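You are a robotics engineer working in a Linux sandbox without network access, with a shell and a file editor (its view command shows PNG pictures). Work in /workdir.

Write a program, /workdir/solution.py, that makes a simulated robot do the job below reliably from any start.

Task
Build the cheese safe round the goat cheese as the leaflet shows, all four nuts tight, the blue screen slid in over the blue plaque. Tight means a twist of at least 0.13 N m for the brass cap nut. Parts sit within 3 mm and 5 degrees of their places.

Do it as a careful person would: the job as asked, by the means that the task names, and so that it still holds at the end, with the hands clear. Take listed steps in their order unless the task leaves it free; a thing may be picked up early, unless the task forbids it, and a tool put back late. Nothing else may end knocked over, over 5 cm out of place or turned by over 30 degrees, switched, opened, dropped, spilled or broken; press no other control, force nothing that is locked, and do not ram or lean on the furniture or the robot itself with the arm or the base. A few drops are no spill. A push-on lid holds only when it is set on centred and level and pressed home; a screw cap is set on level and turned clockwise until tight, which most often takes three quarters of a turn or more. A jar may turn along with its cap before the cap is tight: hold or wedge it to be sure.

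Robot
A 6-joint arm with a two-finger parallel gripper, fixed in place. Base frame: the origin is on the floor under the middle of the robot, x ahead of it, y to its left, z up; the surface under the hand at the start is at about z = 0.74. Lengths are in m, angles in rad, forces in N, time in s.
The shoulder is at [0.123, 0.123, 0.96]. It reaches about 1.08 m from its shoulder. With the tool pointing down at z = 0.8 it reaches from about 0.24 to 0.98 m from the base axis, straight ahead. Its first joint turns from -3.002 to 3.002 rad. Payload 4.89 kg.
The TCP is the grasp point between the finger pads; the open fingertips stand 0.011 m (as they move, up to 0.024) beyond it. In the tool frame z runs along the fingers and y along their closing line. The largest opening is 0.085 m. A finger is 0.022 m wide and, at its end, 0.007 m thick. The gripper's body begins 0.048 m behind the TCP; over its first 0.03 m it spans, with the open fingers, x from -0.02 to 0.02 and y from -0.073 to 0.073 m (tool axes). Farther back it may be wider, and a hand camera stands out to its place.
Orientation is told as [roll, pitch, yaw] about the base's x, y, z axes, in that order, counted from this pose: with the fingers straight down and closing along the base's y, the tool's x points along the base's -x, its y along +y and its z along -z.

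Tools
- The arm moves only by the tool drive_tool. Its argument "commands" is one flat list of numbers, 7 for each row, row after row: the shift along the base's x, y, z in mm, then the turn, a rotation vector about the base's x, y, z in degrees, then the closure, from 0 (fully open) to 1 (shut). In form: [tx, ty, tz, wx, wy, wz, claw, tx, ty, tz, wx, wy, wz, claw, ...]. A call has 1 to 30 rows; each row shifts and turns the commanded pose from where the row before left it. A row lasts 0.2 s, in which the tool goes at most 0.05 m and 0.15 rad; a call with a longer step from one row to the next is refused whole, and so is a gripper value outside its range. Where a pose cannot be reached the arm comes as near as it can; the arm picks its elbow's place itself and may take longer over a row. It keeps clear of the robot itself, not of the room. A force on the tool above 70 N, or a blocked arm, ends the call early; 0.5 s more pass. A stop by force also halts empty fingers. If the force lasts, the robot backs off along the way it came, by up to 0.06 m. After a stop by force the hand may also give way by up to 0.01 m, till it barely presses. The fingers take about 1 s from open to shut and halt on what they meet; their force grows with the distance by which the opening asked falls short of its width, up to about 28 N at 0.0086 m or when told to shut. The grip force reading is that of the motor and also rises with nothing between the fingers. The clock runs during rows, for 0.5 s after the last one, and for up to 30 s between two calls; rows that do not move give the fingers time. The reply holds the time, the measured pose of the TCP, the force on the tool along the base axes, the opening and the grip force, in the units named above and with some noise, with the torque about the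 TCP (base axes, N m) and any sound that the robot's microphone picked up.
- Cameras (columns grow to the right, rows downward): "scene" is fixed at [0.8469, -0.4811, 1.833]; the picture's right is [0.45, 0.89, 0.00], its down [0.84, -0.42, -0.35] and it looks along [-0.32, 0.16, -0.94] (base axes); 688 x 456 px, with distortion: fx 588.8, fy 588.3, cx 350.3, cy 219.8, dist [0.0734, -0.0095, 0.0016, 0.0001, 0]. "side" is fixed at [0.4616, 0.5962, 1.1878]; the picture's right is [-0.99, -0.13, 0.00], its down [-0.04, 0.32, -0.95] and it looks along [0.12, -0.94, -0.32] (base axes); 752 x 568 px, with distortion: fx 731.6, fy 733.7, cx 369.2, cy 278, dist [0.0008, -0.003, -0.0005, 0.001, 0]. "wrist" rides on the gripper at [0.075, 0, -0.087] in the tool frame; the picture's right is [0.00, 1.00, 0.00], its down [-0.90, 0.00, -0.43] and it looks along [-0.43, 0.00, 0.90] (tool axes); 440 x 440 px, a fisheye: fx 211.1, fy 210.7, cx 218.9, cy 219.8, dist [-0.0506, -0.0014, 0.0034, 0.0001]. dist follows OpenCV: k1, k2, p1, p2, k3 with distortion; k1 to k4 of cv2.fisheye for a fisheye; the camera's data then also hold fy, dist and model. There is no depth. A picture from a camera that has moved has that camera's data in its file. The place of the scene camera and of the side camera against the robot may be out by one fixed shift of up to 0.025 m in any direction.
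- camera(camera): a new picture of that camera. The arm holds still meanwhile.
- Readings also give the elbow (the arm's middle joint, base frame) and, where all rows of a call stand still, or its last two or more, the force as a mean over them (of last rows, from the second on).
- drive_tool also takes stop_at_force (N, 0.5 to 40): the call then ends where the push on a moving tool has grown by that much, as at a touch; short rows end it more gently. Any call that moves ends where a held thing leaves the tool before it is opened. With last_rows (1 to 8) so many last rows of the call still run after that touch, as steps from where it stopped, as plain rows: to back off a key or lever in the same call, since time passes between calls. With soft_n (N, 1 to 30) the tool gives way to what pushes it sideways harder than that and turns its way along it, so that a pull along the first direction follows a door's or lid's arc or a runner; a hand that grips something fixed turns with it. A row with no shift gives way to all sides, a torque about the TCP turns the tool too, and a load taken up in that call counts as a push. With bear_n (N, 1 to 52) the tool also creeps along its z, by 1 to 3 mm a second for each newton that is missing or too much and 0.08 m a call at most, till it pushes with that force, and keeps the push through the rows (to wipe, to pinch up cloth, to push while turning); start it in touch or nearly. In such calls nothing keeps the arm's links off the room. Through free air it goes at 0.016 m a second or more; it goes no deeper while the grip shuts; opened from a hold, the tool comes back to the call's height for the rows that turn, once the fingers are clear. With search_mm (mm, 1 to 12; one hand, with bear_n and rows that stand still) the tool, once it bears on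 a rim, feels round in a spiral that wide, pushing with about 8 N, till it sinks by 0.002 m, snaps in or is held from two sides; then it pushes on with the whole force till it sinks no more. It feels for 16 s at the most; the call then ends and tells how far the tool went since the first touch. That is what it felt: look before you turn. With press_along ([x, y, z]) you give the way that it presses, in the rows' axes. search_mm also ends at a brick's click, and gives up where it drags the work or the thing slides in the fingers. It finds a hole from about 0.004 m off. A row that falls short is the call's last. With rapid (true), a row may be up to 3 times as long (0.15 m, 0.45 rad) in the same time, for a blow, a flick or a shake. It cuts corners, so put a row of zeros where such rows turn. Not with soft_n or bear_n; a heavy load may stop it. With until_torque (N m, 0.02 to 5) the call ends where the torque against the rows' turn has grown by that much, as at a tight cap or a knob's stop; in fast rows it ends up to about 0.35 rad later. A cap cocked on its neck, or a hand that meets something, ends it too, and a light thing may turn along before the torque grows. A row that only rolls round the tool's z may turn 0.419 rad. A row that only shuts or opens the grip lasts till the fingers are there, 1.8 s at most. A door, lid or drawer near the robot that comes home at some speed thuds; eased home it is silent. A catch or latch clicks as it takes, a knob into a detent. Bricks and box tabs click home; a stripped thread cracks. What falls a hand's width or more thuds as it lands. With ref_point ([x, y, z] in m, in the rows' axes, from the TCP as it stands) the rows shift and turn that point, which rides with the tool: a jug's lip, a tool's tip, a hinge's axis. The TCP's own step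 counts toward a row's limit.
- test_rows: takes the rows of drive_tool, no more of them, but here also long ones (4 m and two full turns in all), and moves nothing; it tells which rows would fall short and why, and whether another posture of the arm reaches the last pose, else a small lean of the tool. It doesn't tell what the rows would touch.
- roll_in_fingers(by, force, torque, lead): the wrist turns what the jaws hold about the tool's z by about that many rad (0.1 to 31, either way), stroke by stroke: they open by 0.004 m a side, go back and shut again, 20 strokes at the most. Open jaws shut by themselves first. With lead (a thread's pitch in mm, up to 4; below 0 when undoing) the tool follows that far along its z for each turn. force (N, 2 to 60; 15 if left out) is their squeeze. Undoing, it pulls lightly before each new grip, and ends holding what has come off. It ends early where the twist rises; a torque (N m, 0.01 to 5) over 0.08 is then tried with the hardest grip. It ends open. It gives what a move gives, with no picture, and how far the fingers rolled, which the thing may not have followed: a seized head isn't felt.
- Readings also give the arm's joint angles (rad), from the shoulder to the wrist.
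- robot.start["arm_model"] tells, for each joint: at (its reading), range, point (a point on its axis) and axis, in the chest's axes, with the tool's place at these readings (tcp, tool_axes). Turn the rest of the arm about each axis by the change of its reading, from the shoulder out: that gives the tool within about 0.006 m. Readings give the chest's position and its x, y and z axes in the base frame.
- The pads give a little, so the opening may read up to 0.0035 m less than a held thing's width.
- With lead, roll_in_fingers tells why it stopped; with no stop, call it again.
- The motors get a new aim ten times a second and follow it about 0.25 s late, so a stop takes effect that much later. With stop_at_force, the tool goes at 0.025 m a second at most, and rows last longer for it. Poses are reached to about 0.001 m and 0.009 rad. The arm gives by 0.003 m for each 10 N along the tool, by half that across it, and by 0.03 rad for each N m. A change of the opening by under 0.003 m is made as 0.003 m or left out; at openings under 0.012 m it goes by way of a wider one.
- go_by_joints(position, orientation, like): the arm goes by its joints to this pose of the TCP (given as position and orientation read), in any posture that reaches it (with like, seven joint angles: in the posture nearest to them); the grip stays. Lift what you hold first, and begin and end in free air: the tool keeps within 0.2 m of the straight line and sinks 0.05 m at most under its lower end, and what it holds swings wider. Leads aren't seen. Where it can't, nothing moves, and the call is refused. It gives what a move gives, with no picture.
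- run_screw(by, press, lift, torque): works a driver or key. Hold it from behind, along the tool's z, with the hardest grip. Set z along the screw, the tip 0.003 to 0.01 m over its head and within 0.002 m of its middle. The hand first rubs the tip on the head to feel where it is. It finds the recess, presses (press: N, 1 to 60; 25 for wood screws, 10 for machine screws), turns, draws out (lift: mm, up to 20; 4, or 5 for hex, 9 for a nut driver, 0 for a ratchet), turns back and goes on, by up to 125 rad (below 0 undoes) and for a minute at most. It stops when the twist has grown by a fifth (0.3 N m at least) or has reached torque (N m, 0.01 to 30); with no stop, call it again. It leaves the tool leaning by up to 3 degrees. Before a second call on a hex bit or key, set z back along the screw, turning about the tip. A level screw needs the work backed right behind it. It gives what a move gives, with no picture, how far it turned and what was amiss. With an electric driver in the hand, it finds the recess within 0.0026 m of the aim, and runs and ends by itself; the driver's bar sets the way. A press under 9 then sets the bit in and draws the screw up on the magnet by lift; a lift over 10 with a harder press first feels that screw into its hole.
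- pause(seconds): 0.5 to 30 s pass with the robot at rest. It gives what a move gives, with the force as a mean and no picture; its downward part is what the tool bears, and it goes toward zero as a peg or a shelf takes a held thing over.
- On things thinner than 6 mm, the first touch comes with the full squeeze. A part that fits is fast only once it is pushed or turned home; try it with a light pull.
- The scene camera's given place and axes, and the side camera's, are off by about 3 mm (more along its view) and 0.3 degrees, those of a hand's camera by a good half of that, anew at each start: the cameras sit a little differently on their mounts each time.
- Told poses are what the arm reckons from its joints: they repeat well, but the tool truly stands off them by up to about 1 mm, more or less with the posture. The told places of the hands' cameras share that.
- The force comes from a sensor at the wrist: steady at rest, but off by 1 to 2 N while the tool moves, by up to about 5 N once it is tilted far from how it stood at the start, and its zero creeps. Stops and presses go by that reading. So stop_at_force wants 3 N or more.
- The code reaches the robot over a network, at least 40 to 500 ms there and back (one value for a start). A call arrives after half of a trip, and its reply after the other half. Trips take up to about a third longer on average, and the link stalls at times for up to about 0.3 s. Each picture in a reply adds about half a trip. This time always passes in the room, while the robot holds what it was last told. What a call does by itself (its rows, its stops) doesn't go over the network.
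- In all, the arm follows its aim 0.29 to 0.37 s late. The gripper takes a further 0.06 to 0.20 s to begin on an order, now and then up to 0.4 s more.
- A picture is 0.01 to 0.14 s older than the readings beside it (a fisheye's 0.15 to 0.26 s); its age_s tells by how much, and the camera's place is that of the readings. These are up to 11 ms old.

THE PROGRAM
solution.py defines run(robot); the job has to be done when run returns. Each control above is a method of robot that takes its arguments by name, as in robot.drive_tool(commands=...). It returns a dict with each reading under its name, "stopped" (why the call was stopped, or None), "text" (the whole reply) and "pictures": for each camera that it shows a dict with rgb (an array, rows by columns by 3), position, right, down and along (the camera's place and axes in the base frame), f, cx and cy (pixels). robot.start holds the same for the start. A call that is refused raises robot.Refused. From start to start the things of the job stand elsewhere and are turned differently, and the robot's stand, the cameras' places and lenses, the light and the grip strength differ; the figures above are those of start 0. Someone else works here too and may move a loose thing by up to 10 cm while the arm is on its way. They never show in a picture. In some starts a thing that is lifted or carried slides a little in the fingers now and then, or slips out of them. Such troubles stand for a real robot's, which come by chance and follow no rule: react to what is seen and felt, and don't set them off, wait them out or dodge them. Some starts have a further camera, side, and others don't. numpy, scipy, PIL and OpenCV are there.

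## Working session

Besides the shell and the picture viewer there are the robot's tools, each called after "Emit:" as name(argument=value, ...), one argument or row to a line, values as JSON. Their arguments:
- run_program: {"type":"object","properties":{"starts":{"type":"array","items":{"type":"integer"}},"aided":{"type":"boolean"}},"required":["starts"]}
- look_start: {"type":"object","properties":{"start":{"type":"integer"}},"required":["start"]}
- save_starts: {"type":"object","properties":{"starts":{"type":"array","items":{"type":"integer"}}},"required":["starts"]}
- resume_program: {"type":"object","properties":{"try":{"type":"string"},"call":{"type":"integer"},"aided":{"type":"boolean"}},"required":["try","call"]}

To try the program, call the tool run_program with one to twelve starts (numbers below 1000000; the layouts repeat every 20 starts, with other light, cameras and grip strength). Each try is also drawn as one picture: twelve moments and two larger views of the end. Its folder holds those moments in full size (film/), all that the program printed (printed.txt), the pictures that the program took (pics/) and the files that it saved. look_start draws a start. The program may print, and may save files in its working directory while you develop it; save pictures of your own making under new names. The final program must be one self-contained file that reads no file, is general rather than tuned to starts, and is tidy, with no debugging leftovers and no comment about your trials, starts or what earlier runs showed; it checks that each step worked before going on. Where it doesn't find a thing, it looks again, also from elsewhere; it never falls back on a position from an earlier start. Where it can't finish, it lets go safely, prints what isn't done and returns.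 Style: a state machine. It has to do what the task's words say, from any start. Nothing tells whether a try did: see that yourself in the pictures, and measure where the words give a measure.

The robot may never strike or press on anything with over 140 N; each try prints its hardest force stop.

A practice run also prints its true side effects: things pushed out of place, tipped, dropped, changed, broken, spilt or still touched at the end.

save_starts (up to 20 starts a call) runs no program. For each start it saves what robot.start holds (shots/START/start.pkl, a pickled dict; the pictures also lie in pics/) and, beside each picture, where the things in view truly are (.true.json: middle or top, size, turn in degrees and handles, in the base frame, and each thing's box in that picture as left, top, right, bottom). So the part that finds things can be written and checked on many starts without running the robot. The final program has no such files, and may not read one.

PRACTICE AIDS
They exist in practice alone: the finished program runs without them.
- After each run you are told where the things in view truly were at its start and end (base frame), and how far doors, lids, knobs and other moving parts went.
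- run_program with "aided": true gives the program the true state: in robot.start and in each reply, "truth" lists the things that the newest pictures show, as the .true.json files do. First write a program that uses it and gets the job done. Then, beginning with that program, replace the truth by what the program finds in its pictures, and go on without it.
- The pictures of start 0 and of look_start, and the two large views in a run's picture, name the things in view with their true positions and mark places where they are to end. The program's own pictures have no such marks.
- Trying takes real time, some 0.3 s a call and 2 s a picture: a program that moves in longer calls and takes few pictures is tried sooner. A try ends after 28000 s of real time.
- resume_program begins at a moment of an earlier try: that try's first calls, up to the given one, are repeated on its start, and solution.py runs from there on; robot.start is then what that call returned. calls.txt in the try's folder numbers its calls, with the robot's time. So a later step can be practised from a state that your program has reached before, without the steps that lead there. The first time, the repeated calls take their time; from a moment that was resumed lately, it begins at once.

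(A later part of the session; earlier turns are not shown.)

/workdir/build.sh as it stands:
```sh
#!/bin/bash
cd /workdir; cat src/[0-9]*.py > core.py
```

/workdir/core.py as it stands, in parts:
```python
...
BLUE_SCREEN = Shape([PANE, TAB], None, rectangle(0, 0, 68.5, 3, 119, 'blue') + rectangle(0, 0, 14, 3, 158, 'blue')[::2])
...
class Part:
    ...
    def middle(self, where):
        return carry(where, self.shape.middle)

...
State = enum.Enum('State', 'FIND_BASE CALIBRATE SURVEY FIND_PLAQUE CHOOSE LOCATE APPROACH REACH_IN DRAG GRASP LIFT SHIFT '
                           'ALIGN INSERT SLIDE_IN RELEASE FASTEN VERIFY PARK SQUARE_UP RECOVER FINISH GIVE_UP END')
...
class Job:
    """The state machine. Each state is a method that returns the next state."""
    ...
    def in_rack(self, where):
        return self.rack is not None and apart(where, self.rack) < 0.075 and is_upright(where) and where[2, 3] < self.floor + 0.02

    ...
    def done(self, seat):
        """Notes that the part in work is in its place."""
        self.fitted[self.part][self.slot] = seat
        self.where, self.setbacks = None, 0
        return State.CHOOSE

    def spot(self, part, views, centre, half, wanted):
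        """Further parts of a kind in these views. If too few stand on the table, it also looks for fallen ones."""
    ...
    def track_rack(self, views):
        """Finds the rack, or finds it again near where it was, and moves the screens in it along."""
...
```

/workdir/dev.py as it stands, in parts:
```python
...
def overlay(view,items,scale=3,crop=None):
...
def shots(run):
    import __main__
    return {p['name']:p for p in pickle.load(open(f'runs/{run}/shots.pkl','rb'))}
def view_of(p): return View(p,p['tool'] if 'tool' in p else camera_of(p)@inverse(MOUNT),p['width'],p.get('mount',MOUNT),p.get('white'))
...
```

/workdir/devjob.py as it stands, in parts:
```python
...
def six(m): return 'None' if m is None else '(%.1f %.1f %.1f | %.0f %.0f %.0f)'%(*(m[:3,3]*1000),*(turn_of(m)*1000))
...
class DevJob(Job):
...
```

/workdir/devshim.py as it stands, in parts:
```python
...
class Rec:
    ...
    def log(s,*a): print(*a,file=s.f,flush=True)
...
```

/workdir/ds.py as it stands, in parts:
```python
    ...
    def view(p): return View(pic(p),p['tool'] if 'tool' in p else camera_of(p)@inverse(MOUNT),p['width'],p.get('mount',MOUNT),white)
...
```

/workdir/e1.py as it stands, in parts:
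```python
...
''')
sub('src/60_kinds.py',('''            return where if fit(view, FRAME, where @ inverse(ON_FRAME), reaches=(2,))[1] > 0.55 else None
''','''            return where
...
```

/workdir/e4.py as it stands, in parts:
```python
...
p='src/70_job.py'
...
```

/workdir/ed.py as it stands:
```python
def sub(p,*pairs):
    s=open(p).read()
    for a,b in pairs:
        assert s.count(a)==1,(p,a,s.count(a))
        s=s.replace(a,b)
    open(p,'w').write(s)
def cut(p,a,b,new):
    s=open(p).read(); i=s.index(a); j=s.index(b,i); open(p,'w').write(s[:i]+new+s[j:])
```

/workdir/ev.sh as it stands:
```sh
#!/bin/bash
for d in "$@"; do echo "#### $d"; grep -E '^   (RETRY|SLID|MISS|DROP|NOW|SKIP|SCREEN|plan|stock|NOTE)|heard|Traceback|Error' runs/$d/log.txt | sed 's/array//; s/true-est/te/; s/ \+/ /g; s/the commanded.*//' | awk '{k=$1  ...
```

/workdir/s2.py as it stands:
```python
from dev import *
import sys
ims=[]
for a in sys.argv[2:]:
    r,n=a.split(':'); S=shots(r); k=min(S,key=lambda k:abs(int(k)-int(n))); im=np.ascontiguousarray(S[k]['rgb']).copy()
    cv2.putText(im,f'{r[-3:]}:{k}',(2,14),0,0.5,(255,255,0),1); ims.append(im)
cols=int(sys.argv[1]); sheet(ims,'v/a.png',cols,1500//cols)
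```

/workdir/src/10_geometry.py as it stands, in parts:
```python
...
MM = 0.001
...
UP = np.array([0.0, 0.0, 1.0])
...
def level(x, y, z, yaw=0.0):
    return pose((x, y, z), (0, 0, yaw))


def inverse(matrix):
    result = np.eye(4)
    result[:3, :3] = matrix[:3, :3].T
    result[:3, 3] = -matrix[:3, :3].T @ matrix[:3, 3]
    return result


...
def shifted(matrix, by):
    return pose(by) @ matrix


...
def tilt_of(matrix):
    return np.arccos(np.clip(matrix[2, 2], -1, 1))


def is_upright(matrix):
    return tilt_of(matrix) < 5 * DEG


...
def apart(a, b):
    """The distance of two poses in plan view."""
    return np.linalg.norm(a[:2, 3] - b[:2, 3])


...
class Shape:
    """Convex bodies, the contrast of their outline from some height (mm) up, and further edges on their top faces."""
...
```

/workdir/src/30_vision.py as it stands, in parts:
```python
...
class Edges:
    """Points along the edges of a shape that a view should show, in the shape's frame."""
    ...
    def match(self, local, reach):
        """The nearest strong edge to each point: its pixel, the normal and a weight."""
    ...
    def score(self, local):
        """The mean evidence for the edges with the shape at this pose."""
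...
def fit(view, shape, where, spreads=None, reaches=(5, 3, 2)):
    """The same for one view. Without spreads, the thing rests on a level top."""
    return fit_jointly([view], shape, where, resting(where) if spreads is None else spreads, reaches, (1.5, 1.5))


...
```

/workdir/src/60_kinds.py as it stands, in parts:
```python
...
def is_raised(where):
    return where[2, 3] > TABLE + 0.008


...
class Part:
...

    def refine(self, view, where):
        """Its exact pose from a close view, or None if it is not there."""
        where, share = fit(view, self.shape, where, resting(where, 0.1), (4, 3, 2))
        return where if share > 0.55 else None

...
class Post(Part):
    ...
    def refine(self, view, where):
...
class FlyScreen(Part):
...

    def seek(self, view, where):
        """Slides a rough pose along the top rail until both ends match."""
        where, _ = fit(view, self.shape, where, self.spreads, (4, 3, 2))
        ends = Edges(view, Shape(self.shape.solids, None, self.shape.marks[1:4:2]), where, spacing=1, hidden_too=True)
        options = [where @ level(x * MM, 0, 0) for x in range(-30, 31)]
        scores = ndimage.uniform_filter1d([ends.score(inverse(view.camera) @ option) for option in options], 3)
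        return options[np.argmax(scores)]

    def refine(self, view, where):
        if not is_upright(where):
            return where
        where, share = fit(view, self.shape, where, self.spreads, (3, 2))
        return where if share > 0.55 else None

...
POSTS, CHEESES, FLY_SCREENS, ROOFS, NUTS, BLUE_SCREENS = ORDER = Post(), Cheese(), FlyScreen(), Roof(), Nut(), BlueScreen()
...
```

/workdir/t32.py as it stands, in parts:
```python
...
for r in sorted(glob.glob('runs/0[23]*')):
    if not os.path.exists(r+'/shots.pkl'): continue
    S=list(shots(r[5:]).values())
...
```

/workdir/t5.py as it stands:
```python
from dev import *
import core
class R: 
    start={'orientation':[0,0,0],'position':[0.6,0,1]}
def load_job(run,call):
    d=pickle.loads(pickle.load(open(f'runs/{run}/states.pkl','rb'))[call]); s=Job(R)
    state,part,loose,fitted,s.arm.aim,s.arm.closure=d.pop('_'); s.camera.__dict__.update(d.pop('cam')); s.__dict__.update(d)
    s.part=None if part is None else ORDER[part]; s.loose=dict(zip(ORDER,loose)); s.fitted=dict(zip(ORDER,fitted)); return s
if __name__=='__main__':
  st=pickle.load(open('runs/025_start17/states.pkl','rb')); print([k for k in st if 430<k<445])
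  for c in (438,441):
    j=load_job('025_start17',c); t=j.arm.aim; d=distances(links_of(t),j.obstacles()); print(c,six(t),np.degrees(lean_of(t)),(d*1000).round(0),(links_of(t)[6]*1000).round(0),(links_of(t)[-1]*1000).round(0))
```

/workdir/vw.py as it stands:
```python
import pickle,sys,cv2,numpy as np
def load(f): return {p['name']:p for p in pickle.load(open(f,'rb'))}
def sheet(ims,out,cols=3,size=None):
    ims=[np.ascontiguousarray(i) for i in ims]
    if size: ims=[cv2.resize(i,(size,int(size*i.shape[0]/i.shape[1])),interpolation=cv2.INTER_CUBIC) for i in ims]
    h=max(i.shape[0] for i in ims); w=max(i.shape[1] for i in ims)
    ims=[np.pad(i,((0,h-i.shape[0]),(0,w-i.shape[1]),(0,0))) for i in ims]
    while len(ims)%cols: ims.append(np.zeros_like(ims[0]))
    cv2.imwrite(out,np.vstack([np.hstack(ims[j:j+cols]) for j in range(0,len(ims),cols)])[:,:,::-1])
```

```bash
cd /workdir && cat > t34.py <<'E'
from t5 import *
import itertools,sys
TR={'fly screen':'fly screen','blue screen':'blue sliding screen'}
for r in sys.argv[1:]:
    S=list(shots(r).values()); st=pickle.load(open(f'runs/{r}/states.pkl','rb')); last=None
    for tag,g in itertools.groupby(S,key=lambda p:p['tag']):
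        g=list(g)
        if not(tag.startswith('SURVEY') and 'screen' in tag): continue
        k=max(k for k in st if k<int(g[0]['name'])); j=load_job(r,k); 
        tr=[x for p in g for x in p['read']['truth'] if x['name']==TR[j.part.name] and 3<x['tilt']<177]
        tr=list({tuple(np.round(x['centre'],2)):x for x in tr}.values())
        key=str([x['centre'] for x in tr])
        if key==last: continue
        last=key
        j.loose[j.part]=[w for w in j.loose[j.part] if j.in_rack(w)]
        for n in (3,7):
            if n>len(g): continue
            t0=time.time(); f=j.spot(j.part,[view_of(p) for p in g[:n]],j.base[:3,3],0.65,3)
            print(r[4:],k,n,j.part.name,'%.1fs'%(time.time()-t0),'TRUE',[(x['centre'],x['tilt']) for x in tr],'FOUND',[(j.part.middle(w).round(3).tolist(),round(np.degrees(tilt_of(w)))) for w in f])
E
python3 t34.py 038_start203 038_start205 038_start207 038_start208 038_start210 038_start215 032_start18 2>&1 | cut -c1-260
```

```text
start203 429 3 blue screen 0.9s TRUE [([0.431, 0.256, 0.767], 106)] FOUND [([0.431, 0.255, 0.767], 107)]
start205 198 3 fly screen 0.8s TRUE [([0.672, -0.133, 0.826], 28)] FOUND [([0.672, -0.133, 0.827], 28)]
start205 243 3 fly screen 1.1s TRUE [([0.79, 0.115, 0.743], 90)] FOUND [([0.789, 0.116, 0.743], 90)]
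start205 243 7 fly screen 2.0s TRUE [([0.79, 0.115, 0.743], 90)] FOUND [([0.79, 0.116, 0.743], 90)]
start205 348 3 fly screen 0.1s TRUE [([0.944, -0.349, 0.743], 90)] FOUND []
start205 348 7 fly screen 0.3s TRUE [([0.944, -0.349, 0.743], 90)] FOUND []
start207 288 3 fly screen 1.3s TRUE [([0.66, -0.242, 0.762], 110)] FOUND [([0.659, -0.242, 0.763], 69)]
start208 165 3 fly screen 0.5s TRUE [([0.409, 0.226, 0.796], 22)] FOUND [([0.429, 0.211, 0.73], 13)]
start208 428 3 fly screen 0.4s TRUE [([0.41, 0.228, 0.796], 23)] FOUND [([0.4, 0.227, 0.794], 77)]
start208 428 7 fly screen 0.8s TRUE [([0.41, 0.228, 0.796], 23)] FOUND []
start208 488 3 fly screen 0.3s TRUE [([0.41, 0.229, 0.795], 25)] FOUND []
start208 488 7 fly screen 1.0s TRUE [([0.41, 0.229, 0.795], 25)] FOUND [([0.403, 0.226, 0.81], 78)]
start208 518 3 fly screen 0.4s TRUE [([0.41, 0.23, 0.795], 26)] FOUND []
start208 518 7 fly screen 0.8s TRUE [([0.41, 0.23, 0.795], 26)] FOUND []
start210 208 3 fly screen 2.0s TRUE [([0.683, 0.404, 0.761], 90)] FOUND [([0.682, 0.403, 0.761], 89)]
start215 173 3 fly screen 1.6s TRUE [([0.481, -0.227, 0.753], 81)] FOUND [([0.481, -0.228, 0.753], 81)]
start215 280 3 fly screen 1.5s TRUE [([0.565, -0.268, 0.743], 90)] FOUND [([0.565, -0.269, 0.743], 90)]
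start215 298 3 fly screen 0.9s TRUE [([0.757, -0.111, 0.743], 90)] FOUND [([0.756, -0.111, 0.743], 90)]
start215 298 7 fly screen 1.5s TRUE [([0.757, -0.111, 0.743], 90)] FOUND [([0.756, -0.111, 0.743], 90)]
start215 332 3 fly screen 0.9s TRUE [([0.652, 0.115, 0.743], 90)] FOUND [([0.639, 0.104, 0.771], 80)]
start215 332 7 fly screen 2.2s TRUE [([0.652, 0.115, 0.743], 90)] FOUND [([0.651, 0.115, 0.743], 90)]
start215 376 3 fly screen 0.4s TRUE [([0.32, 0.064, 0.026], 99)] FOUND []
start215 376 7 fly screen 0.7s TRUE [([0.32, 0.064, 0.026], 99)] FOUND []
start215 585 3 blue screen 0.0s TRUE [] FOUND []
start215 585 7 blue screen 0.2s TRUE [] FOUND [([0.571, -0.029, 0.875], 82)]
start18 242 3 fly screen 1.2s TRUE [([0.637, -0.353, 0.759], 106)] FOUND [([0.637, -0.353, 0.759], 73)]
start18 242 7 fly screen 2.0s TRUE [([0.637, -0.353, 0.759], 106)] FOUND [([0.637, -0.353, 0.759], 73)]
```

```bash
cd /workdir && python3 s2.py 3 038_start208:167 038_start208:169 038_start208:171 038_start205:352 038_start215:583 038_start215:589
```

```text
(no output)
```

View /workdir/v/a.png

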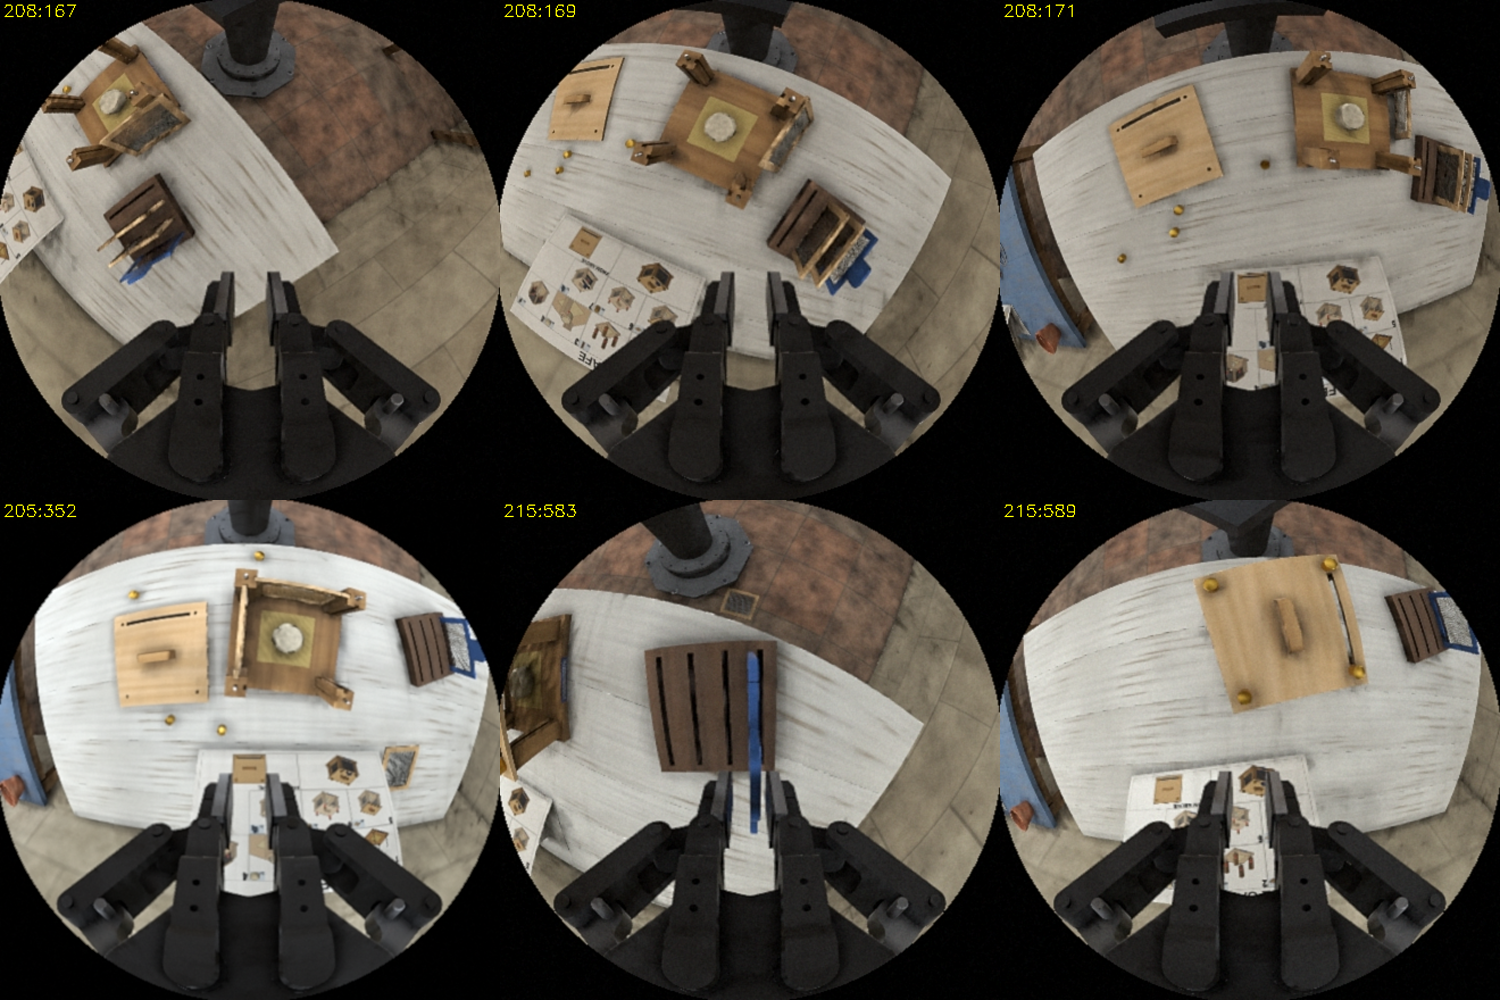

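```bash
cd /workdir && cat > e2.py <<'E'
from ed import *
cut('src/60_kinds.py','    def seek(self, view, where):','    def refine(self, view, where):\n        if not is_upright(where):\n            return where','''    def seek(self, view, where):
        """Slides a rough pose along the top rail until both ends match. One that slipped may have stayed on top of its slot."""
        best = []
        for z, doubt in ((0, 0), (-27 if is_raised(where) else 27, 0.2)):
            rough, _ = fit(view, self.shape, shifted(where, UP * z * MM), self.spreads, (4, 3, 2))
            ends = Edges(view, Shape(self.shape.solids, None, self.shape.marks[1:4:2]), rough, spacing=0.5, hidden_too=True)
            options = [rough @ level(x * MM, 0, 0) for x in range(-30, 31)]
            scores = ndimage.uniform_filter1d([ends.score(inverse(view.camera) @ option) for option in options], 3)
            best.append((scores.max() - doubt, options[scores.argmax()]))
        self.dbg = [round(float(b[0]), 2) for b in best]
        return max(best, key=lambda pair: pair[0])[1]

''')
E
python3 e2.py && ./build.sh && cat > t35.py <<'E'
from t5 import *
import glob,os
TR={'fly screen':'fly screen','blue screen':'blue sliding screen'}
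rows=[]
for r in sorted(glob.glob('runs/03[2-8]*')+glob.glob('runs/027*')):
    if not os.path.exists(r+'/shots.pkl'): continue
    for p in shots(r[5:]).values():
        if not(p['tag'].startswith('LOCATE') and 'screen' in p['tag']): continue
        part=FLY_SCREENS if 'fly' in p['tag'] else BLUE_SCREENS
        w=p['loose'][ORDER.index(part)][0]
        if not is_upright(w) or apart(w,p['rack'])>0.08: continue
        f=part.seek(view_of(p),w); c=part.middle(f)
        xs=[x for x in p['read'].get('truth',[]) if x['name']==TR[part.name]]
        if not xs: continue
        x=min(xs,key=lambda x:np.linalg.norm(np.subtract(x['centre'],c))); e=(x['centre']-c)*1000
        if np.abs(e).max()>4 or part.dbg[1]>part.dbg[0]-0.3: print(r[5:],p['name'],part.name,part.dbg,e.round(),x['tilt'])
        else: rows.append(part.dbg)
print(len(rows),np.percentile(rows,[0,10,50,100],axis=0))
E
python3 t35.py
```

```text
027_start16 485 fly screen [0.34, 0.15] [-37. -96. -66.] 111
027_start16 665 blue screen [0.11, -0.1] [905. 852.   2.] 0
032_start1047 480 blue screen [0.11, 0.13] [953. 846. -27.] 0
032_start18 242 fly screen [0.34, 0.17] [-59. -83. -72.] 106
032_start18 288 fly screen [0.37, 0.11] [-53. -66. -45.] 106
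032_start19 440 blue screen [0.1, 0.3] [826. 905. -27.] 0
038_start203 429 blue screen [0.12, 0.11] [-46. -90. -51.] 106
038_start205 198 fly screen [0.55, 0.36] [-8. 19. 22.] 28
038_start205 206 fly screen [0.56, 0.34] [ -7. -21.  22.] 28
038_start207 288 fly screen [0.32, 0.21] [-64. -37. -68.] 110
038_start215 581 blue screen [0.36, 0.16] [-9. -6. 27.] 0
038_start215 585 blue screen [0.55, 0.8] [-1.  1. -0.] 0
131 [[0.66 0.12]
 [0.89 0.31]
 [0.99 0.35]
 [1.   0.56]]
```

```bash
cd /workdir && sed -i 's/self.spreads, (4, 3, 2))$/self.spreads, (8, 5, 3, 2))/' src/60_kinds.py && grep -n "(8, 5, 3, 2)" src/60_kinds.py && ./build.sh && python3 t35.py; W=150 ./ev.sh 032_start19 032_start1047 | cut -c1-150 | head -60
```

```text
155:            rough, _ = fit(view, self.shape, shifted(where, UP * z * MM), self.spreads, (8, 5, 3, 2))
027_start16 485 fly screen [0.22, 0.12] [-41. -98. -66.] 111
027_start16 665 blue screen [0.11, -0.1] [905. 852.   2.] 0
032_start1047 480 blue screen [0.11, 0.3] [951. 844. -27.] 0
032_start18 242 fly screen [0.34, 0.17] [-59. -83. -72.] 106
032_start18 288 fly screen [0.39, 0.05] [-54. -71. -45.] 106
032_start19 440 blue screen [0.1, 0.3] [826. 905. -27.] 0
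038_start203 429 blue screen [0.12, 0.11] [-46. -90. -51.] 106
038_start205 198 fly screen [0.53, 0.34] [-8. 28. 22.] 28
038_start205 206 fly screen [0.56, 0.34] [ -7. -21.  22.] 28
038_start207 288 fly screen [0.28, 0.21] [-70. -38. -68.] 110
038_start215 581 blue screen [0.36, 0.16] [-9. -6. 27.] 0
038_start215 585 blue screen [0.55, 0.8] [-1.  1. -0.] 0
131 [[0.66 0.24]
 [0.89 0.31]
 [0.99 0.35]
 [1.   0.55]]
#### 032_start19
 stock [4, 1, 3, 1, 4, 1] True
 SLID post LIFT #95 (-0.1 0.2 11.2 | -1 0 0) False te (([ 0.41, -0.39, -0.22]), 0)
 RETRY post LIFT -> PARK #95 it has slid in the fingers
 SLID post ALIGN #139 (-0.0 -0.0 3.7 | -0 0 -0) True te (([ 1.15, 0.2 , -0.29]), 1)
 plan fly screen hold x -46 lean -12 None
 RETRY fly screen LIFT -> PARK #231 it has to be gripped anew
 SCREEN OFF #242 [ 0.34 -0.18 4.63] 0
 SCREEN OFF #245 [0.54 0.43 3.71] 0
 #343 drive 26 z 957.5 F [-0.1, 0.2, 0.3] w 0.0 18.2 heard: thud | stopped in row 7: the held thing left the tool; 
 RETRY nut ALIGN -> RECOVER #343 stopped in row 7: the held thing left the tool; 
 DROP nut from [ 251.5 -777.61 190.12] origin [ 251.54 -777.76] base [ 525.09 -394.31] t 4.1
 NOW [([0.278, -0.634, 0.749], 90)]
 RETRY nut LOCATE -> SURVEY #350 it is not where it was
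 stock [0, 0, 0, 0, 2, 1] True
 RETRY nut APPROACH -> APPROACH #360 it is not as it seemed
 plan nut hold x -18 lean -45 None
 RETRY nut APPROACH -> APPROACH #363 it is not as it seemed
 RETRY nut APPROACH -> APPROACH #366 it is not as it seemed
 plan nut hold x -18 lean -45 None
 NOTE lying te [0.32 0.18 0.27] 90 170.0 -99
 RETRY nut LIFT -> PARK #373 it has to be gripped anew
 RETRY blue screen LOCATE -> SURVEY #440 it is not where it was
 stock [0, 0, 0, 0, 0, 0] True
 RETRY blue screen CHOOSE -> SURVEY #463 none is seen
 stock [0, 0, 0, 0, 0, 0] True
 RETRY blue screen CHOOSE -> SURVEY #486 none is seen
 SKIP blue screen
#### 032_start1047
 stock [4, 1, 3, 1, 4, 1] True
 SCREEN OFF #162 [-0.94 -0.58 5.8 ] 0
 SCREEN OFF #165 [-0.31 -0.52 5.4 ] 0
 plan fly screen hold x -44 lean 0 None
 RETRY fly screen LIFT -> PARK #206 it has to be gripped anew
 SLID roof ALIGN #240 (-0.1 -0.1 4.6 | 0 -1 -0) True te (([ 0.44, -0.38, 1.31]), 0)
 #334 drive 20 z 963.5 F [-0.3, -0.1, -0.5] w 0.0 18.0 heard: thud | stopped in row 14: the held thing left the tool; 
 RETRY nut ALIGN -> RECOVER #334 stopped in row 14: the held thing left the tool; 
 DROP nut from [ 532.35 -629.46 196.72] origin [ 398.17 -786.3 ] base [ 491.49 -483.44] t 6.4
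 NOW [([0.624, -0.629, 0.749], 90), ([0.493, -0.597, 0.898], 0)]
 plan nut hold x -19 lean -90 None
 NOTE lying te [-0.43 0.14 0.22] 90 -12.0 -102
 RETRY nut LIFT -> PARK #348 it has to be gripped anew
 plan nut hold x -19 lean -90 None
 RETRY nut APPROACH -> APPROACH #358 it is not as it seemed
 plan nut hold x -18 lean -45 None
 NOTE lying te [-0.24 -0.19 0.22] 90 -90.0 178
 RETRY nut LIFT -> PARK #366 it has to be gripped anew
 #368 drive 11 z 883.3 F [-1.6, 0.4, 1.2] w 0.0 17.7 heard: thud | stopped in row 7: the held thing left the tool; 
 RETRY nut PARK -> RECOVER #368 stopped in row 7: the held thing left the tool; 
 DROP nut from [ 391.85 -662.92 117.47] origin [ 422.74 -664.1 ] base [ 491.68 -483.04] t 12.0
 NOW [([0.551, -0.681, 0.749], 90)]
 RETRY nut LOCATE -> SURVEY #375 it is not where it was
 stock [0, 0, 0, 0, 1, 1] True
 plan nut hold x -19 lean 90 None
 NOTE lying te [0.13 0.96 0.22] 90 152.0 62
 RETRY nut LIFT -> PARK #406 it has to be gripped anew
 plan nut hold x -18 lean -45 None
 RETRY nut APPROACH -> LOCATE #416 it has moved
 RETRY nut APPROACH -> APPROACH #420 it is not as it seemed
 plan nut hold x -19 lean -90 None
```

```bash
cd /workdir && cat > t36.py <<'E'
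from t5 import *
import glob,os,itertools
for r in sorted(glob.glob('runs/03[2-8]*')+glob.glob('runs/027*')):
    if not os.path.exists(r+'/shots.pkl'): continue
    r=r[5:]; S=list(shots(r).values()); st=pickle.load(open(f'runs/{r}/states.pkl','rb')); true=None; out=[]
    for tag,g in itertools.groupby(S,key=lambda p:p['tag']):
        g=list(g)
        for p in g:
            for x in p['read'].get('truth',[]):
                if 'rack' in x['name']: true=x
        if not tag.startswith('SURVEY') or tag=='SURVEY:': continue
        k=max(k for k in st if k<int(g[0]['name'])); j=load_job(r,k)
        if j.rack is None or np.linalg.norm(j.rack[:2,3]-true['centre'][:2])>0.1: continue
        V=[view_of(p) for p in g[:11]]
        for n in (3,7,11):
            if n<=len(V):
                j.track_rack(V[:n]); out.append(int(np.linalg.norm(j.rack[:2,3]-true['centre'][:2])*1000))
    if out: print(r,max(out),len(out))
p=shots('038_start215')['581']; w=p['loose'][5][0]; v=view_of(p); f=BLUE_SCREENS.seek(v,w); print(six(w),six(f),[x for x in p['read']['truth'] if 'blue sl' in x['name']])
cv2.imwrite('v/a.png',overlay(v,[(BLUE_SCREEN,f)],2)[...,::-1])
E
python3 t36.py
```

```text
Traceback (most recent call last):
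  File "/workdir/t36.py", line 13, in <module>
    if j.rack is None or np.linalg.norm(j.rack[:2,3]-true['centre'][:2])>0.1: continue
                                                     ~~~~^^^^^^^^^^
TypeError: 'NoneType' object is not subscriptable
```

```bash
cd /workdir && python3 - <<'E'
from dev import *
S=shots('032_start19'); print({x['name'] for p in S.values() for x in p['read'].get('truth',[])})
E
```

```text
{'leaflet', 'cheese safe base', 'brass cap nut', 'clay flower pot', 'blue sliding screen', 'screen holder', 'slotted roof board', 'dry goat cheese', 'grooved post', 'fly screen'}
```

```bash
cd /workdir && sed -i "s/if 'rack' in x\['name'\]/if 'holder' in x['name']/" t36.py && python3 t36.py
```

```text
027_start102 3 6
027_start16 3 3
027_start3 1 1
032_start1047 4 3
032_start18 4 6
032_start19 0 1Traceback (most recent call last):
  File "/workdir/t36.py", line 5, in <module>
    r=r[5:]; S=list(shots(r).values()); st=pickle.load(open(f'runs/{r}/states.pkl','rb')); true=None; out=[]
                                                       ~~~~^^^^^^^^^^^^^^^^^^^^^^^^^^^^^
FileNotFoundError: [Errno 2] No such file or directory: 'runs/033_start18/states.pkl'
```

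```bash
cd /workdir && sed -i "s#if not os.path.exists(r+'/shots.pkl')#if not os.path.exists(r+'/states.pkl')#" t36.py && python3 t36.py 2>&1 | tail -12
```

```text
032_start1047 4 3
032_start18 4 6
032_start19 0 1
035_start18 1 1
037_start18 1 1
038_start203 4 1
038_start205 6 7
038_start207 3 7
038_start208 4 34
038_start210 4 16
038_start215 16 31
(584.1 9.0 745.0 | 0.0 0.0 -382.6) (589.8 4.5 745.0 | 0.0 -0.0 -379.5) [{'name': 'blue sliding screen', 'centre': [0.581, -0.001, 0.851], 'size': [0.137, 0.006, 0.158], 'yaw': -22.0, 'tilt': 0, 'foot_top_z': [0.772, 0.93]}]
```

```bash
cd /workdir && sed -i '/self.dbg = /d' src/60_kinds.py && cat x5.py mk.sh && ./mk.sh "('032_start106',200)" x5.py && python3 -c "import solution"
```

```text
STOP='fly screen'; PATIENCE=22
#!/bin/bash
cd /workdir; ./build.sh; (cat core.py devshim.py; echo "RESUME=${1:-None}"; cat devjob.py $2) > solution.py; python3 -m py_compile solution.py
```

Emit:
resume_program(
  try="032_start106",
  call=200,
  aided=true,
)

```text
start 106: the program ran to its end; ended at 483 s after 40 calls; force stops 0; side effects: none; picture: runs/040_start106/film.png
truly, at the start (base frame, m): cheese safe base middle [0.337, -0.4, 0.817], turned -62.0 degrees; grooved post middle [0.402, -0.224, 0.802], turned 26.0 degrees; grooved post middle [0.644, -0.332, 0.802], turned -149.0 degrees; grooved post middle [0.492, -0.303, 0.802], turned 73.0 degrees; grooved post middle [0.617, -0.403, 0.802], turned -124.0 degrees; fly screen middle [0.568, -0.238, 0.805], turned -46.0 degrees; fly screen middle [0.595, -0.212, 0.805], turned -46.0 degrees; fly screen middle [0.622, -0.185, 0.805], turned -46.0 degrees; blue sliding screen middle [0.65, -0.159, 0.824], turned -46.0 degrees; slotted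 roof board middle [0.173, -0.625, 0.758], turned 137.0 degrees; dry goat cheese middle [0.288, -0.896, 0.756], turned 160.0 degrees; brass cap nut middle [0.472, -0.615, 0.751], turned -65.0 degrees; brass cap nut middle [0.565, -0.482, 0.751], turned 140.0 degrees; brass cap nut middle [0.364, -0.678, 0.751], turned 145.0 degrees; brass cap nut middle [0.042, -0.733, 0.751], turned -27.0 degrees
truly, at the end (base frame, m): cheese safe base middle [0.336, -0.399, 0.817], turned -62.0 degrees; grooved post middle [0.304, -0.507, 0.816], turned 29.0 degrees; grooved post middle [0.445, -0.432, 0.816], turned 118.0 degrees; grooved post middle [0.229, -0.366, 0.816], turned -63.0 degrees; grooved post middle [0.37, -0.291, 0.816], turned -152.0 degrees; fly screen middle [0.406, -0.361, 0.818], turned -62.0 degrees; fly screen middle [0.3, -0.329, 0.818], turned -152.0 degrees; fly screen middle [0.374, -0.469, 0.818], turned -152.0 degrees; blue sliding screen middle [0.65, -0.159, 0.824], turned -46.0 degrees; slotted roof board middle [0.173, -0.625, 0.758], turned 137.0 degrees; dry goat cheese middle [0.336, -0.399, 0.774], turned 173.0 degrees; brass cap nut middle [0.472, -0.615, 0.751], turned -65.0 degrees; brass cap nut middle [0.565, -0.482, 0.751], turned 140.0 degrees; brass cap nut middle [0.364, -0.678, 0.751], turned 145.0 degrees; brass cap nut middle [0.042, -0.733, 0.751], turned -27.0 degrees; leaflet middle [0.584, -0.719, 0.873], turned -130.0 degrees
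```

```bash
cd /workdir && cut -c1-170 runs/040_start106/log.txt | sed -n 1,50p
```

```text
== CHOOSE:fly screen call 200 t 406
== LOCATE:fly screen call 200 t 406
  #201 drive 18 z 965.2 F [-0.1, -0.3, 0.2] w 18.0 0.1 
== APPROACH:fly screen call 202 t 410
   plan fly screen hold x -44 lean 0 None
  #203 drive 11 z 908.4 F [0.1, -0.1, 0.4] w 18.0 0.0 
  #205 drive 9 6 z 864.1 F [0.0, -0.2, 0.4] w 18.0 0.1 
== GRASP:fly screen call 205 t 416
  #206 drive 3 z 864.2 F [0.01, 0.09, 0.41] w 6.1 24.0 
== LIFT:fly screen call 207 t 418
  #208 drive 7 z 899.3 F [-0.2, -0.5, -0.5] w 6.1 23.6 
== SHIFT:fly screen call 209 t 420
  #210 drive 7 z 909.1 F [-0.6, -0.2, -0.6] w 6.1 23.8 
  #211 drive 8 3.5 z 909.5 F [-0.3, -0.3, -0.2] w 6.1 23.8 
  #212 drive 2 z 909.1 F [0.4, 0.0, -0.4] w 6.1 23.4 
  #213 drive 2 z 910.2 F [0.2, 0.0, -0.3] w 6.1 23.5 
  #214 drive 2 z 909.0 F [-0.1, -0.2, -0.4] w 6.1 23.2 
  #215 drive 24 3.5 z 864.2 F [-0.5, 0.4, 1.1] w 6.1 23.1 stopped in row 24: touch
  #216 drive 3 z 864.3 F [-0.13, 0.27, 0.29] w 18.7 0.0 
  #217 drive 7 z 904.1 F [-0.5, -0.3, -0.2] w 18.7 0.1 
== LOCATE:fly screen call 217 t 436
  #218 drive 11 z 964.6 F [-0.2, -0.1, 0.3] w 18.7 0.0 
== APPROACH:fly screen call 219 t 439
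  #220 drive 7 z 908.3 F [-0.3, -0.1, 0.4] w 18.7 0.1 
  #222 drive 9 6 z 863.8 F [0.3, -0.1, 0.6] w 18.7 0.0 
== GRASP:fly screen call 222 t 444
  #223 drive 3 z 863.9 F [0.31, -0.05, 0.61] w 6.1 23.7 
== LIFT:fly screen call 224 t 446
  #225 drive 7 z 898.9 F [0.0, 0.3, -0.3] w 6.1 23.5 
== ALIGN:fly screen call 226 t 448
  #227 drive 25 z 1072.1 F [0.6, 0.3, -0.3] w 6.1 24.3 
   track #228 0.99 [-0.52 -0.48  0.  ] true-est [ 0.08 -0.18]
  #229 drive 2 z 1072.1 F [0.2, -0.2, -0.6] w 6.1 23.9 
  #230 drive 24 3.5 z 1002.8 F [-0.2, -0.1, -0.2] w 6.1 23.4 
   track #231 0.98 [0.18 0.04 0.  ] true-est [-0.04 -0.05]
  #232 drive 2 z 1001.7 F [-0.2, -0.3, 0.0] w 6.1 23.6 
== SLIDE_IN:fly screen call 232 t 461
  #233 drive 23 3.5 z 978.2 F [-0.1, -0.3, -0.2] w 6.1 23.1 
  #234 drive 30 3.5 z 891.5 F [-0.5, -0.4, 0.0] w 6.1 23.7 
  #235 drive 2 3.5 z 886.0 F [0.6, -0.9, 0.3] w 6.1 23.8 
  #236 drive 15 3.5 z 876.9 F [-0.3, -0.3, 0.5] w 6.1 23.5 stopped in row 12: touch
   lower fly screen 0.3
== RELEASE:fly screen call 236 t 477
  #237 drive 3 z 876.9 F [-0.16, -0.1, 0.33] w 18.0 0.1 
  #238 drive 7 z 916.5 F [0.1, -0.2, -0.3] w 18.0 0.1 
== VERIFY:fly screen call 238 t 481
  #239 drive 8 z 1000.0 F [0.1, -0.5, 0.0] w 18.0 0.0 
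   track #240 0.98 [0.02 0.27 0.  ] true-est [-0.29 -0.16]
   seen fly screen #240 [0.94, 0.92, 0.54, 0.45] (0.0 -0.1 -0.6 | -0 -0 2) true [-0.08 -0.35  0.42]
   NOTE done fly screen
```

```bash
cd /workdir && cat > x8.py <<'E'
PATIENCE=30
def _done(s,seat):
    s.arm.robot.log('   NOTE done',s.part.name); Job.done(s,seat); return State.END
DevJob.done=_done
E
./mk.sh "('038_start207',288)" x8.py
```

```text
(no output)
```

Emit:
resume_program(
  try="038_start207",
  call=288,
  aided=true,
)

```text
start 207: the program ran to its end; ended at 751 s after 87 calls; force stops 0; side effects: none; picture: runs/041_start207/film.png
truly, at the start (base frame, m): cheese safe base middle [0.492, -0.486, 0.817], turned -133.0 degrees; grooved post middle [0.791, -0.462, 0.802], turned 154.0 degrees; grooved post middle [0.608, -0.3, 0.802], turned -72.0 degrees; grooved post middle [0.618, -0.62, 0.802], turned 125.0 degrees; grooved post middle [0.662, -0.376, 0.802], turned 70.0 degrees; fly screen middle [0.706, -0.211, 0.805], turned -66.0 degrees; fly screen middle [0.74, -0.196, 0.805], turned -66.0 degrees; fly screen middle [0.775, -0.18, 0.805], turned -66.0 degrees; blue sliding screen middle [0.81, -0.165, 0.824], turned -66.0 degrees; slotted roof board middle [0.287, -0.676, 0.758], turned -141.0 degrees; dry goat cheese middle [0.158, -0.831, 0.756], turned 121.0 degrees; brass cap nut middle [0.644, -0.58, 0.751], turned -121.0 degrees; brass cap nut middle [0.57, -0.657, 0.751], turned 98.0 degrees; brass cap nut middle [0.398, -0.785, 0.751], turned 44.0 degrees; brass cap nut middle [0.503, -0.714, 0.751], turned 31.0 degrees; screen holder middle [0.758, -0.188, 0.756], turned -156.0 degrees
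truly, at the end (base frame, m): cheese safe base middle [0.491, -0.484, 0.817], turned -133.0 degrees; grooved post middle [0.487, -0.371, 0.816], turned -133.0 degrees; grooved post middle [0.377, -0.488, 0.816], turned -43.0 degrees; grooved post middle [0.604, -0.481, 0.816], turned 137.0 degrees; grooved post middle [0.494, -0.597, 0.816], turned 47.0 degrees; fly screen middle [0.545, -0.425, 0.818], turned -43.0 degrees; fly screen middle [0.435, -0.542, 0.818], turned -44.0 degrees; fly screen middle [0.346, -0.353, 0.743], turned -84.0 degrees; blue sliding screen middle [0.81, -0.165, 0.824], turned -66.0 degrees; slotted roof board middle [0.287, -0.676, 0.758], turned -141.0 degrees; dry goat cheese middle [0.491, -0.483, 0.774], turned 151.0 degrees; brass cap nut middle [0.644, -0.58, 0.751], turned -121.0 degrees; brass cap nut middle [0.57, -0.657, 0.751], turned 98.0 degrees; brass cap nut middle [0.398, -0.785, 0.751], turned 44.0 degrees; brass cap nut middle [0.503, -0.714, 0.751], turned 31.0 degrees
fly screen: it has to be dragged to the edge of the table
fly screen: it has to be dragged to the edge of the table
fly screen: it has to be dragged to the edge of the table
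fly screen: it has to be dragged to the edge of the table
fly screen: a pose is out of reach
fly screen: a pose is out of reach
fly screen: a pose is out of reach
fly screen: a pose is out of reach
fly screen: a pose is out of reach
fly screen: a pose is out of reach
fly screen: a pose is out of reach
fly screen: a pose is out of reach
fly screen: a pose is out of reach
fly screen: a pose is out of reach
fly screen: a pose is out of reach
fly screen: a pose is out of reach
fly screen: a pose is out of reach
fly screen: a pose is out of reach
fly screen: a pose is out of reach
fly screen: a pose is out of reach
fly screen: a pose is out of reach
fly screen: a pose is out of reach
fly screen: a pose is out of reach
fly screen: a pose is out of reach
Not done: 1 x fly screen, 1 x roof, 4 x nut, 1 x blue screen
```

```bash
cd /workdir && W=170 ./ev.sh $(ls runs | tail -1); ./mk.sh "('038_start210',208)" x8.py
```

```text
#### 041_start207
 stock [0, 0, 1, 1, 4, 1] True
 NOTE drag 21 [-295. -191. 68.] [ 59. -342. 20.] tilt 69 te (([ 0.44, 0.31, -0.5 ]), 110)
 RETRY fly screen DRAG -> LOCATE #303 it has to be dragged to the edge of the table
 NOTE drag 20 [-284. -200. 69.] [ 59. -342. 20.] tilt 71 te (([ 0.76, -0.41, 0.08]), 107)
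 RETRY fly screen DRAG -> LOCATE #312 it has to be dragged to the edge of the table
 NOTE drag 20 [-277. -205. 69.] [ 59. -342. 20.] tilt 74 te (([ 1.21, 0.17, -0.01]), 105)
 RETRY fly screen DRAG -> LOCATE #321 it has to be dragged to the edge of the table
 NOTE drag 20 [-274. -206. 68.] [ 59. -342. 20.] tilt 90 te (([ 0.5 , -0.47, 1.68]), 90)
 RETRY fly screen DRAG -> LOCATE #331 it has to be dragged to the edge of the table
 RETRY fly screen REACH_IN -> RECOVER #336 a pose is out of reach
 RETRY fly screen RECOVER -> RECOVER #338 a pose is out of reach
 RETRY fly screen RECOVER -> RECOVER #340 a pose is out of reach
```

Emit:
resume_program(
  try="038_start210",
  call=208,
  aided=true,
)

```text
start 210: the program ran to its end; ended at 665 s after 76 calls; force stops 0; side effects: none; picture: runs/042_start210/film.png
truly, at the start (base frame, m): cheese safe base middle [0.423, 0.179, 0.817], turned 83.0 degrees; grooved post middle [0.423, 0.476, 0.802], turned 125.0 degrees; grooved post middle [0.519, 0.417, 0.802], turned -81.0 degrees; grooved post middle [0.606, 0.142, 0.802], turned 151.0 degrees; grooved post middle [0.351, 0.381, 0.802], turned -3.0 degrees; fly screen middle [0.601, 0.481, 0.805], turned -6.0 degrees; fly screen middle [0.605, 0.519, 0.805], turned -6.0 degrees; fly screen middle [0.609, 0.557, 0.805], turned -6.0 degrees; blue sliding screen middle [0.613, 0.594, 0.824], turned -6.0 degrees; slotted roof board middle [0.417, -0.07, 0.758], turned -82.0 degrees; dry goat cheese middle [0.39, -0.323, 0.756], turned -139.0 degrees; brass cap nut middle [0.621, 0.016, 0.751], turned 42.0 degrees; brass cap nut middle [0.747, -0.217, 0.751], turned -132.0 degrees; brass cap nut middle [0.549, -0.311, 0.751], turned 31.0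 degrees; brass cap nut middle [0.578, 0.082, 0.751], turned -39.0 degrees; leaflet middle [0.817, 0.072, 0.873], turned -101.0 degrees
truly, at the end (base frame, m): cheese safe base middle [0.42, 0.178, 0.817], turned 82.0 degrees; grooved post middle [0.488, 0.088, 0.816], turned 82.0 degrees; grooved post middle [0.351, 0.268, 0.816], turned -98.0 degrees; grooved post middle [0.51, 0.246, 0.816], turned 172.0 degrees; grooved post middle [0.33, 0.11, 0.816], turned -8.0 degrees; fly screen middle [0.409, 0.098, 0.818], turned -8.0 degrees; fly screen middle [0.608, 0.536, 0.805], turned -15.0 degrees; fly screen middle [0.618, 0.572, 0.805], turned -15.0 degrees; blue sliding screen middle [0.628, 0.609, 0.824], turned -15.0 degrees; slotted roof board middle [0.417, -0.07, 0.758], turned -82.0 degrees; dry goat cheese middle [0.419, 0.178, 0.774], turned -71.0 degrees; brass cap nut middle [0.621, 0.016, 0.751], turned 42.0 degrees; brass cap nut middle [0.747, -0.217, 0.751], turned -132.0 degrees; brass cap nut middle [0.549, -0.311, 0.751], turned 31.0 degrees; brass cap nut middle [0.578, 0.082, 0.751], turned -39.0 degrees; leaflet middle [0.817, 0.072, 0.873], turned -101.0 degrees
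fly screen: it has to be dragged to the edge of the table
fly screen: it has to be dragged to the edge of the table
fly screen: it has to be dragged to the edge of the table
fly screen: it has to be dragged to the edge of the table
fly screen: it has to be gripped anew
```

```bash
cd /workdir && W=170 ./ev.sh $(ls runs | tail -1)
```

```text
#### 042_start210
 stock [0, 0, 3, 1, 4, 1] True
 NOTE drag 30 [-255. 53. -0.] [-541. -342. 20.] tilt 90 te (([ 0.36, -1.58, -3.27]), 90)
 RETRY fly screen DRAG -> LOCATE #221 it has to be dragged to the edge of the table
 NOTE drag 29 [-235. 72. 0.] [-541. -342. 20.] tilt 90 te (([ 0.72, -0.16, 1.19]), 90)
 RETRY fly screen DRAG -> LOCATE #231 it has to be dragged to the edge of the table
 NOTE drag 10 [-397. -185. 12.] [-541. -342. 20.] tilt 90 te (([0.55, 0.16, 1.19]), 90)
 RETRY fly screen DRAG -> LOCATE #240 it has to be dragged to the edge of the table
 NOTE drag 3 [-536. -298. 18.] [-541. -342. 20.] tilt 90 te (([0.32, 0.29, 1.19]), 90)
 RETRY fly screen DRAG -> LOCATE #249 it has to be dragged to the edge of the table
 NOTE lying te [ 0.03 -0.22 1.19] 90 -70.0 178
 RETRY fly screen LIFT -> PARK #260 it has to be gripped anew
 SCREEN OFF #272 [-0.62 -0.25 2.51] 180
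 NOTE done fly screen
```

```bash
cd /workdir && grep -n -A22 "RETRY fly screen DRAG -> LOCATE #331" runs/041_start207/log.txt | cut -c1-260; grep -E "^  #(29[6-9]|30[0-3]) " runs/041_start207/log.txt | cut -c1-200
```

```text
55:   RETRY fly screen DRAG -> LOCATE #331 it has to be dragged to the edge of the table
56-== LOCATE:fly screen call 331 t 693
57-  #332 drive 15 z 962.9 F [-0.2, 0.0, 0.2] w 82.5 0.1 
58-  #334 drive 7 z 962.9 F [-0.3, -0.4, -0.1] w 82.5 0.0 
59-== REACH_IN:fly screen call 335 t 698
60-  #336 drive 30 z 958.6 F [-0.8, -0.4, 0.8] w 30.4 0.2 out of reach, approached as far as the arm can: row 17 (row 17: the arm would meet the robot's body; short by 0.005 m and 0.087 rad)
61-   RETRY fly screen REACH_IN -> RECOVER #336 a pose is out of reach
62-== RECOVER:fly screen call 336 t 705
63-  #337 drive 3 z 958.5 F [-1.04, -0.24, 0.87] w 30.4 0.0 
64-  #338 drive 8 z 959.2 F [-1.3, -0.5, 0.8] w 30.4 0.1 out of reach, approached as far as the arm can: row 2 (row 2: the arm would meet the robot's body; short by 0.006 m and 0.0 rad)
65-   RETRY fly screen RECOVER -> RECOVER #338 a pose is out of reach
66-== RECOVER:fly screen call 338 t 707
67-  #339 drive 3 z 959.2 F [-1.02, -0.32, 0.87] w 30.4 0.1 
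68-  #340 drive 8 z 959.2 F [-1.1, -0.2, 1.0] w 30.4 0.0 out of reach, approached as far as the arm can: row 2 (row 2: the arm would meet the robot's body; short by 0.006 m and 0.0 rad)
69-   RETRY fly screen RECOVER -> RECOVER #340 a pose is out of reach
70-== RECOVER:fly screen call 340 t 709
71-  #341 drive 3 z 959.2 F [-0.99, -0.34, 0.86] w 30.4 0.0 
72-  #342 drive 8 z 959.2 F [-1.1, -0.3, 0.7] w 30.4 0.0 out of reach, approached as far as the arm can: row 2 (row 2: the arm would meet the robot's body; short by 0.006 m and 0.0 rad)
73-   RETRY fly screen RECOVER -> RECOVER #342 a pose is out of reach
74-== RECOVER:fly screen call 342 t 712
75-  #343 drive 3 z 959.2 F [-1.01, -0.36, 0.85] w 30.4 0.0 
76-  #344 drive 8 z 959.2 F [-1.1, -0.6, 1.0] w 30.4 0.1 out of reach, approached as far as the arm can: row 2 (row 2: the arm would meet the robot's body; short by 0.006 m and 0.0 rad)
77-   RETRY fly screen RECOVER -> RECOVER #344 a pose is out of reach
  #297 drive 7 z 962.8 F [-0.4, 0.0, 0.1] w 18.1 0.0 
  #299 drive 17 z 815.7 F [-0.4, 0.2, 0.9] w 76.0 0.1 
  #300 drive 30 3.5 z 782.4 F [0.2, -0.1, 1.1] w 76.0 0.1 stopped in row 25: touch
  #301 drive 12 6 z 767.0 F [0.3, 0.1, 0.6] w 76.0 0.2 
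  #302 drive 3 z 767.1 F [0.19, -0.13, 0.26] w 82.0 0.1 
  #303 drive 7 z 806.2 F [0.3, 0.2, -0.3] w 82.0 0.0 
```

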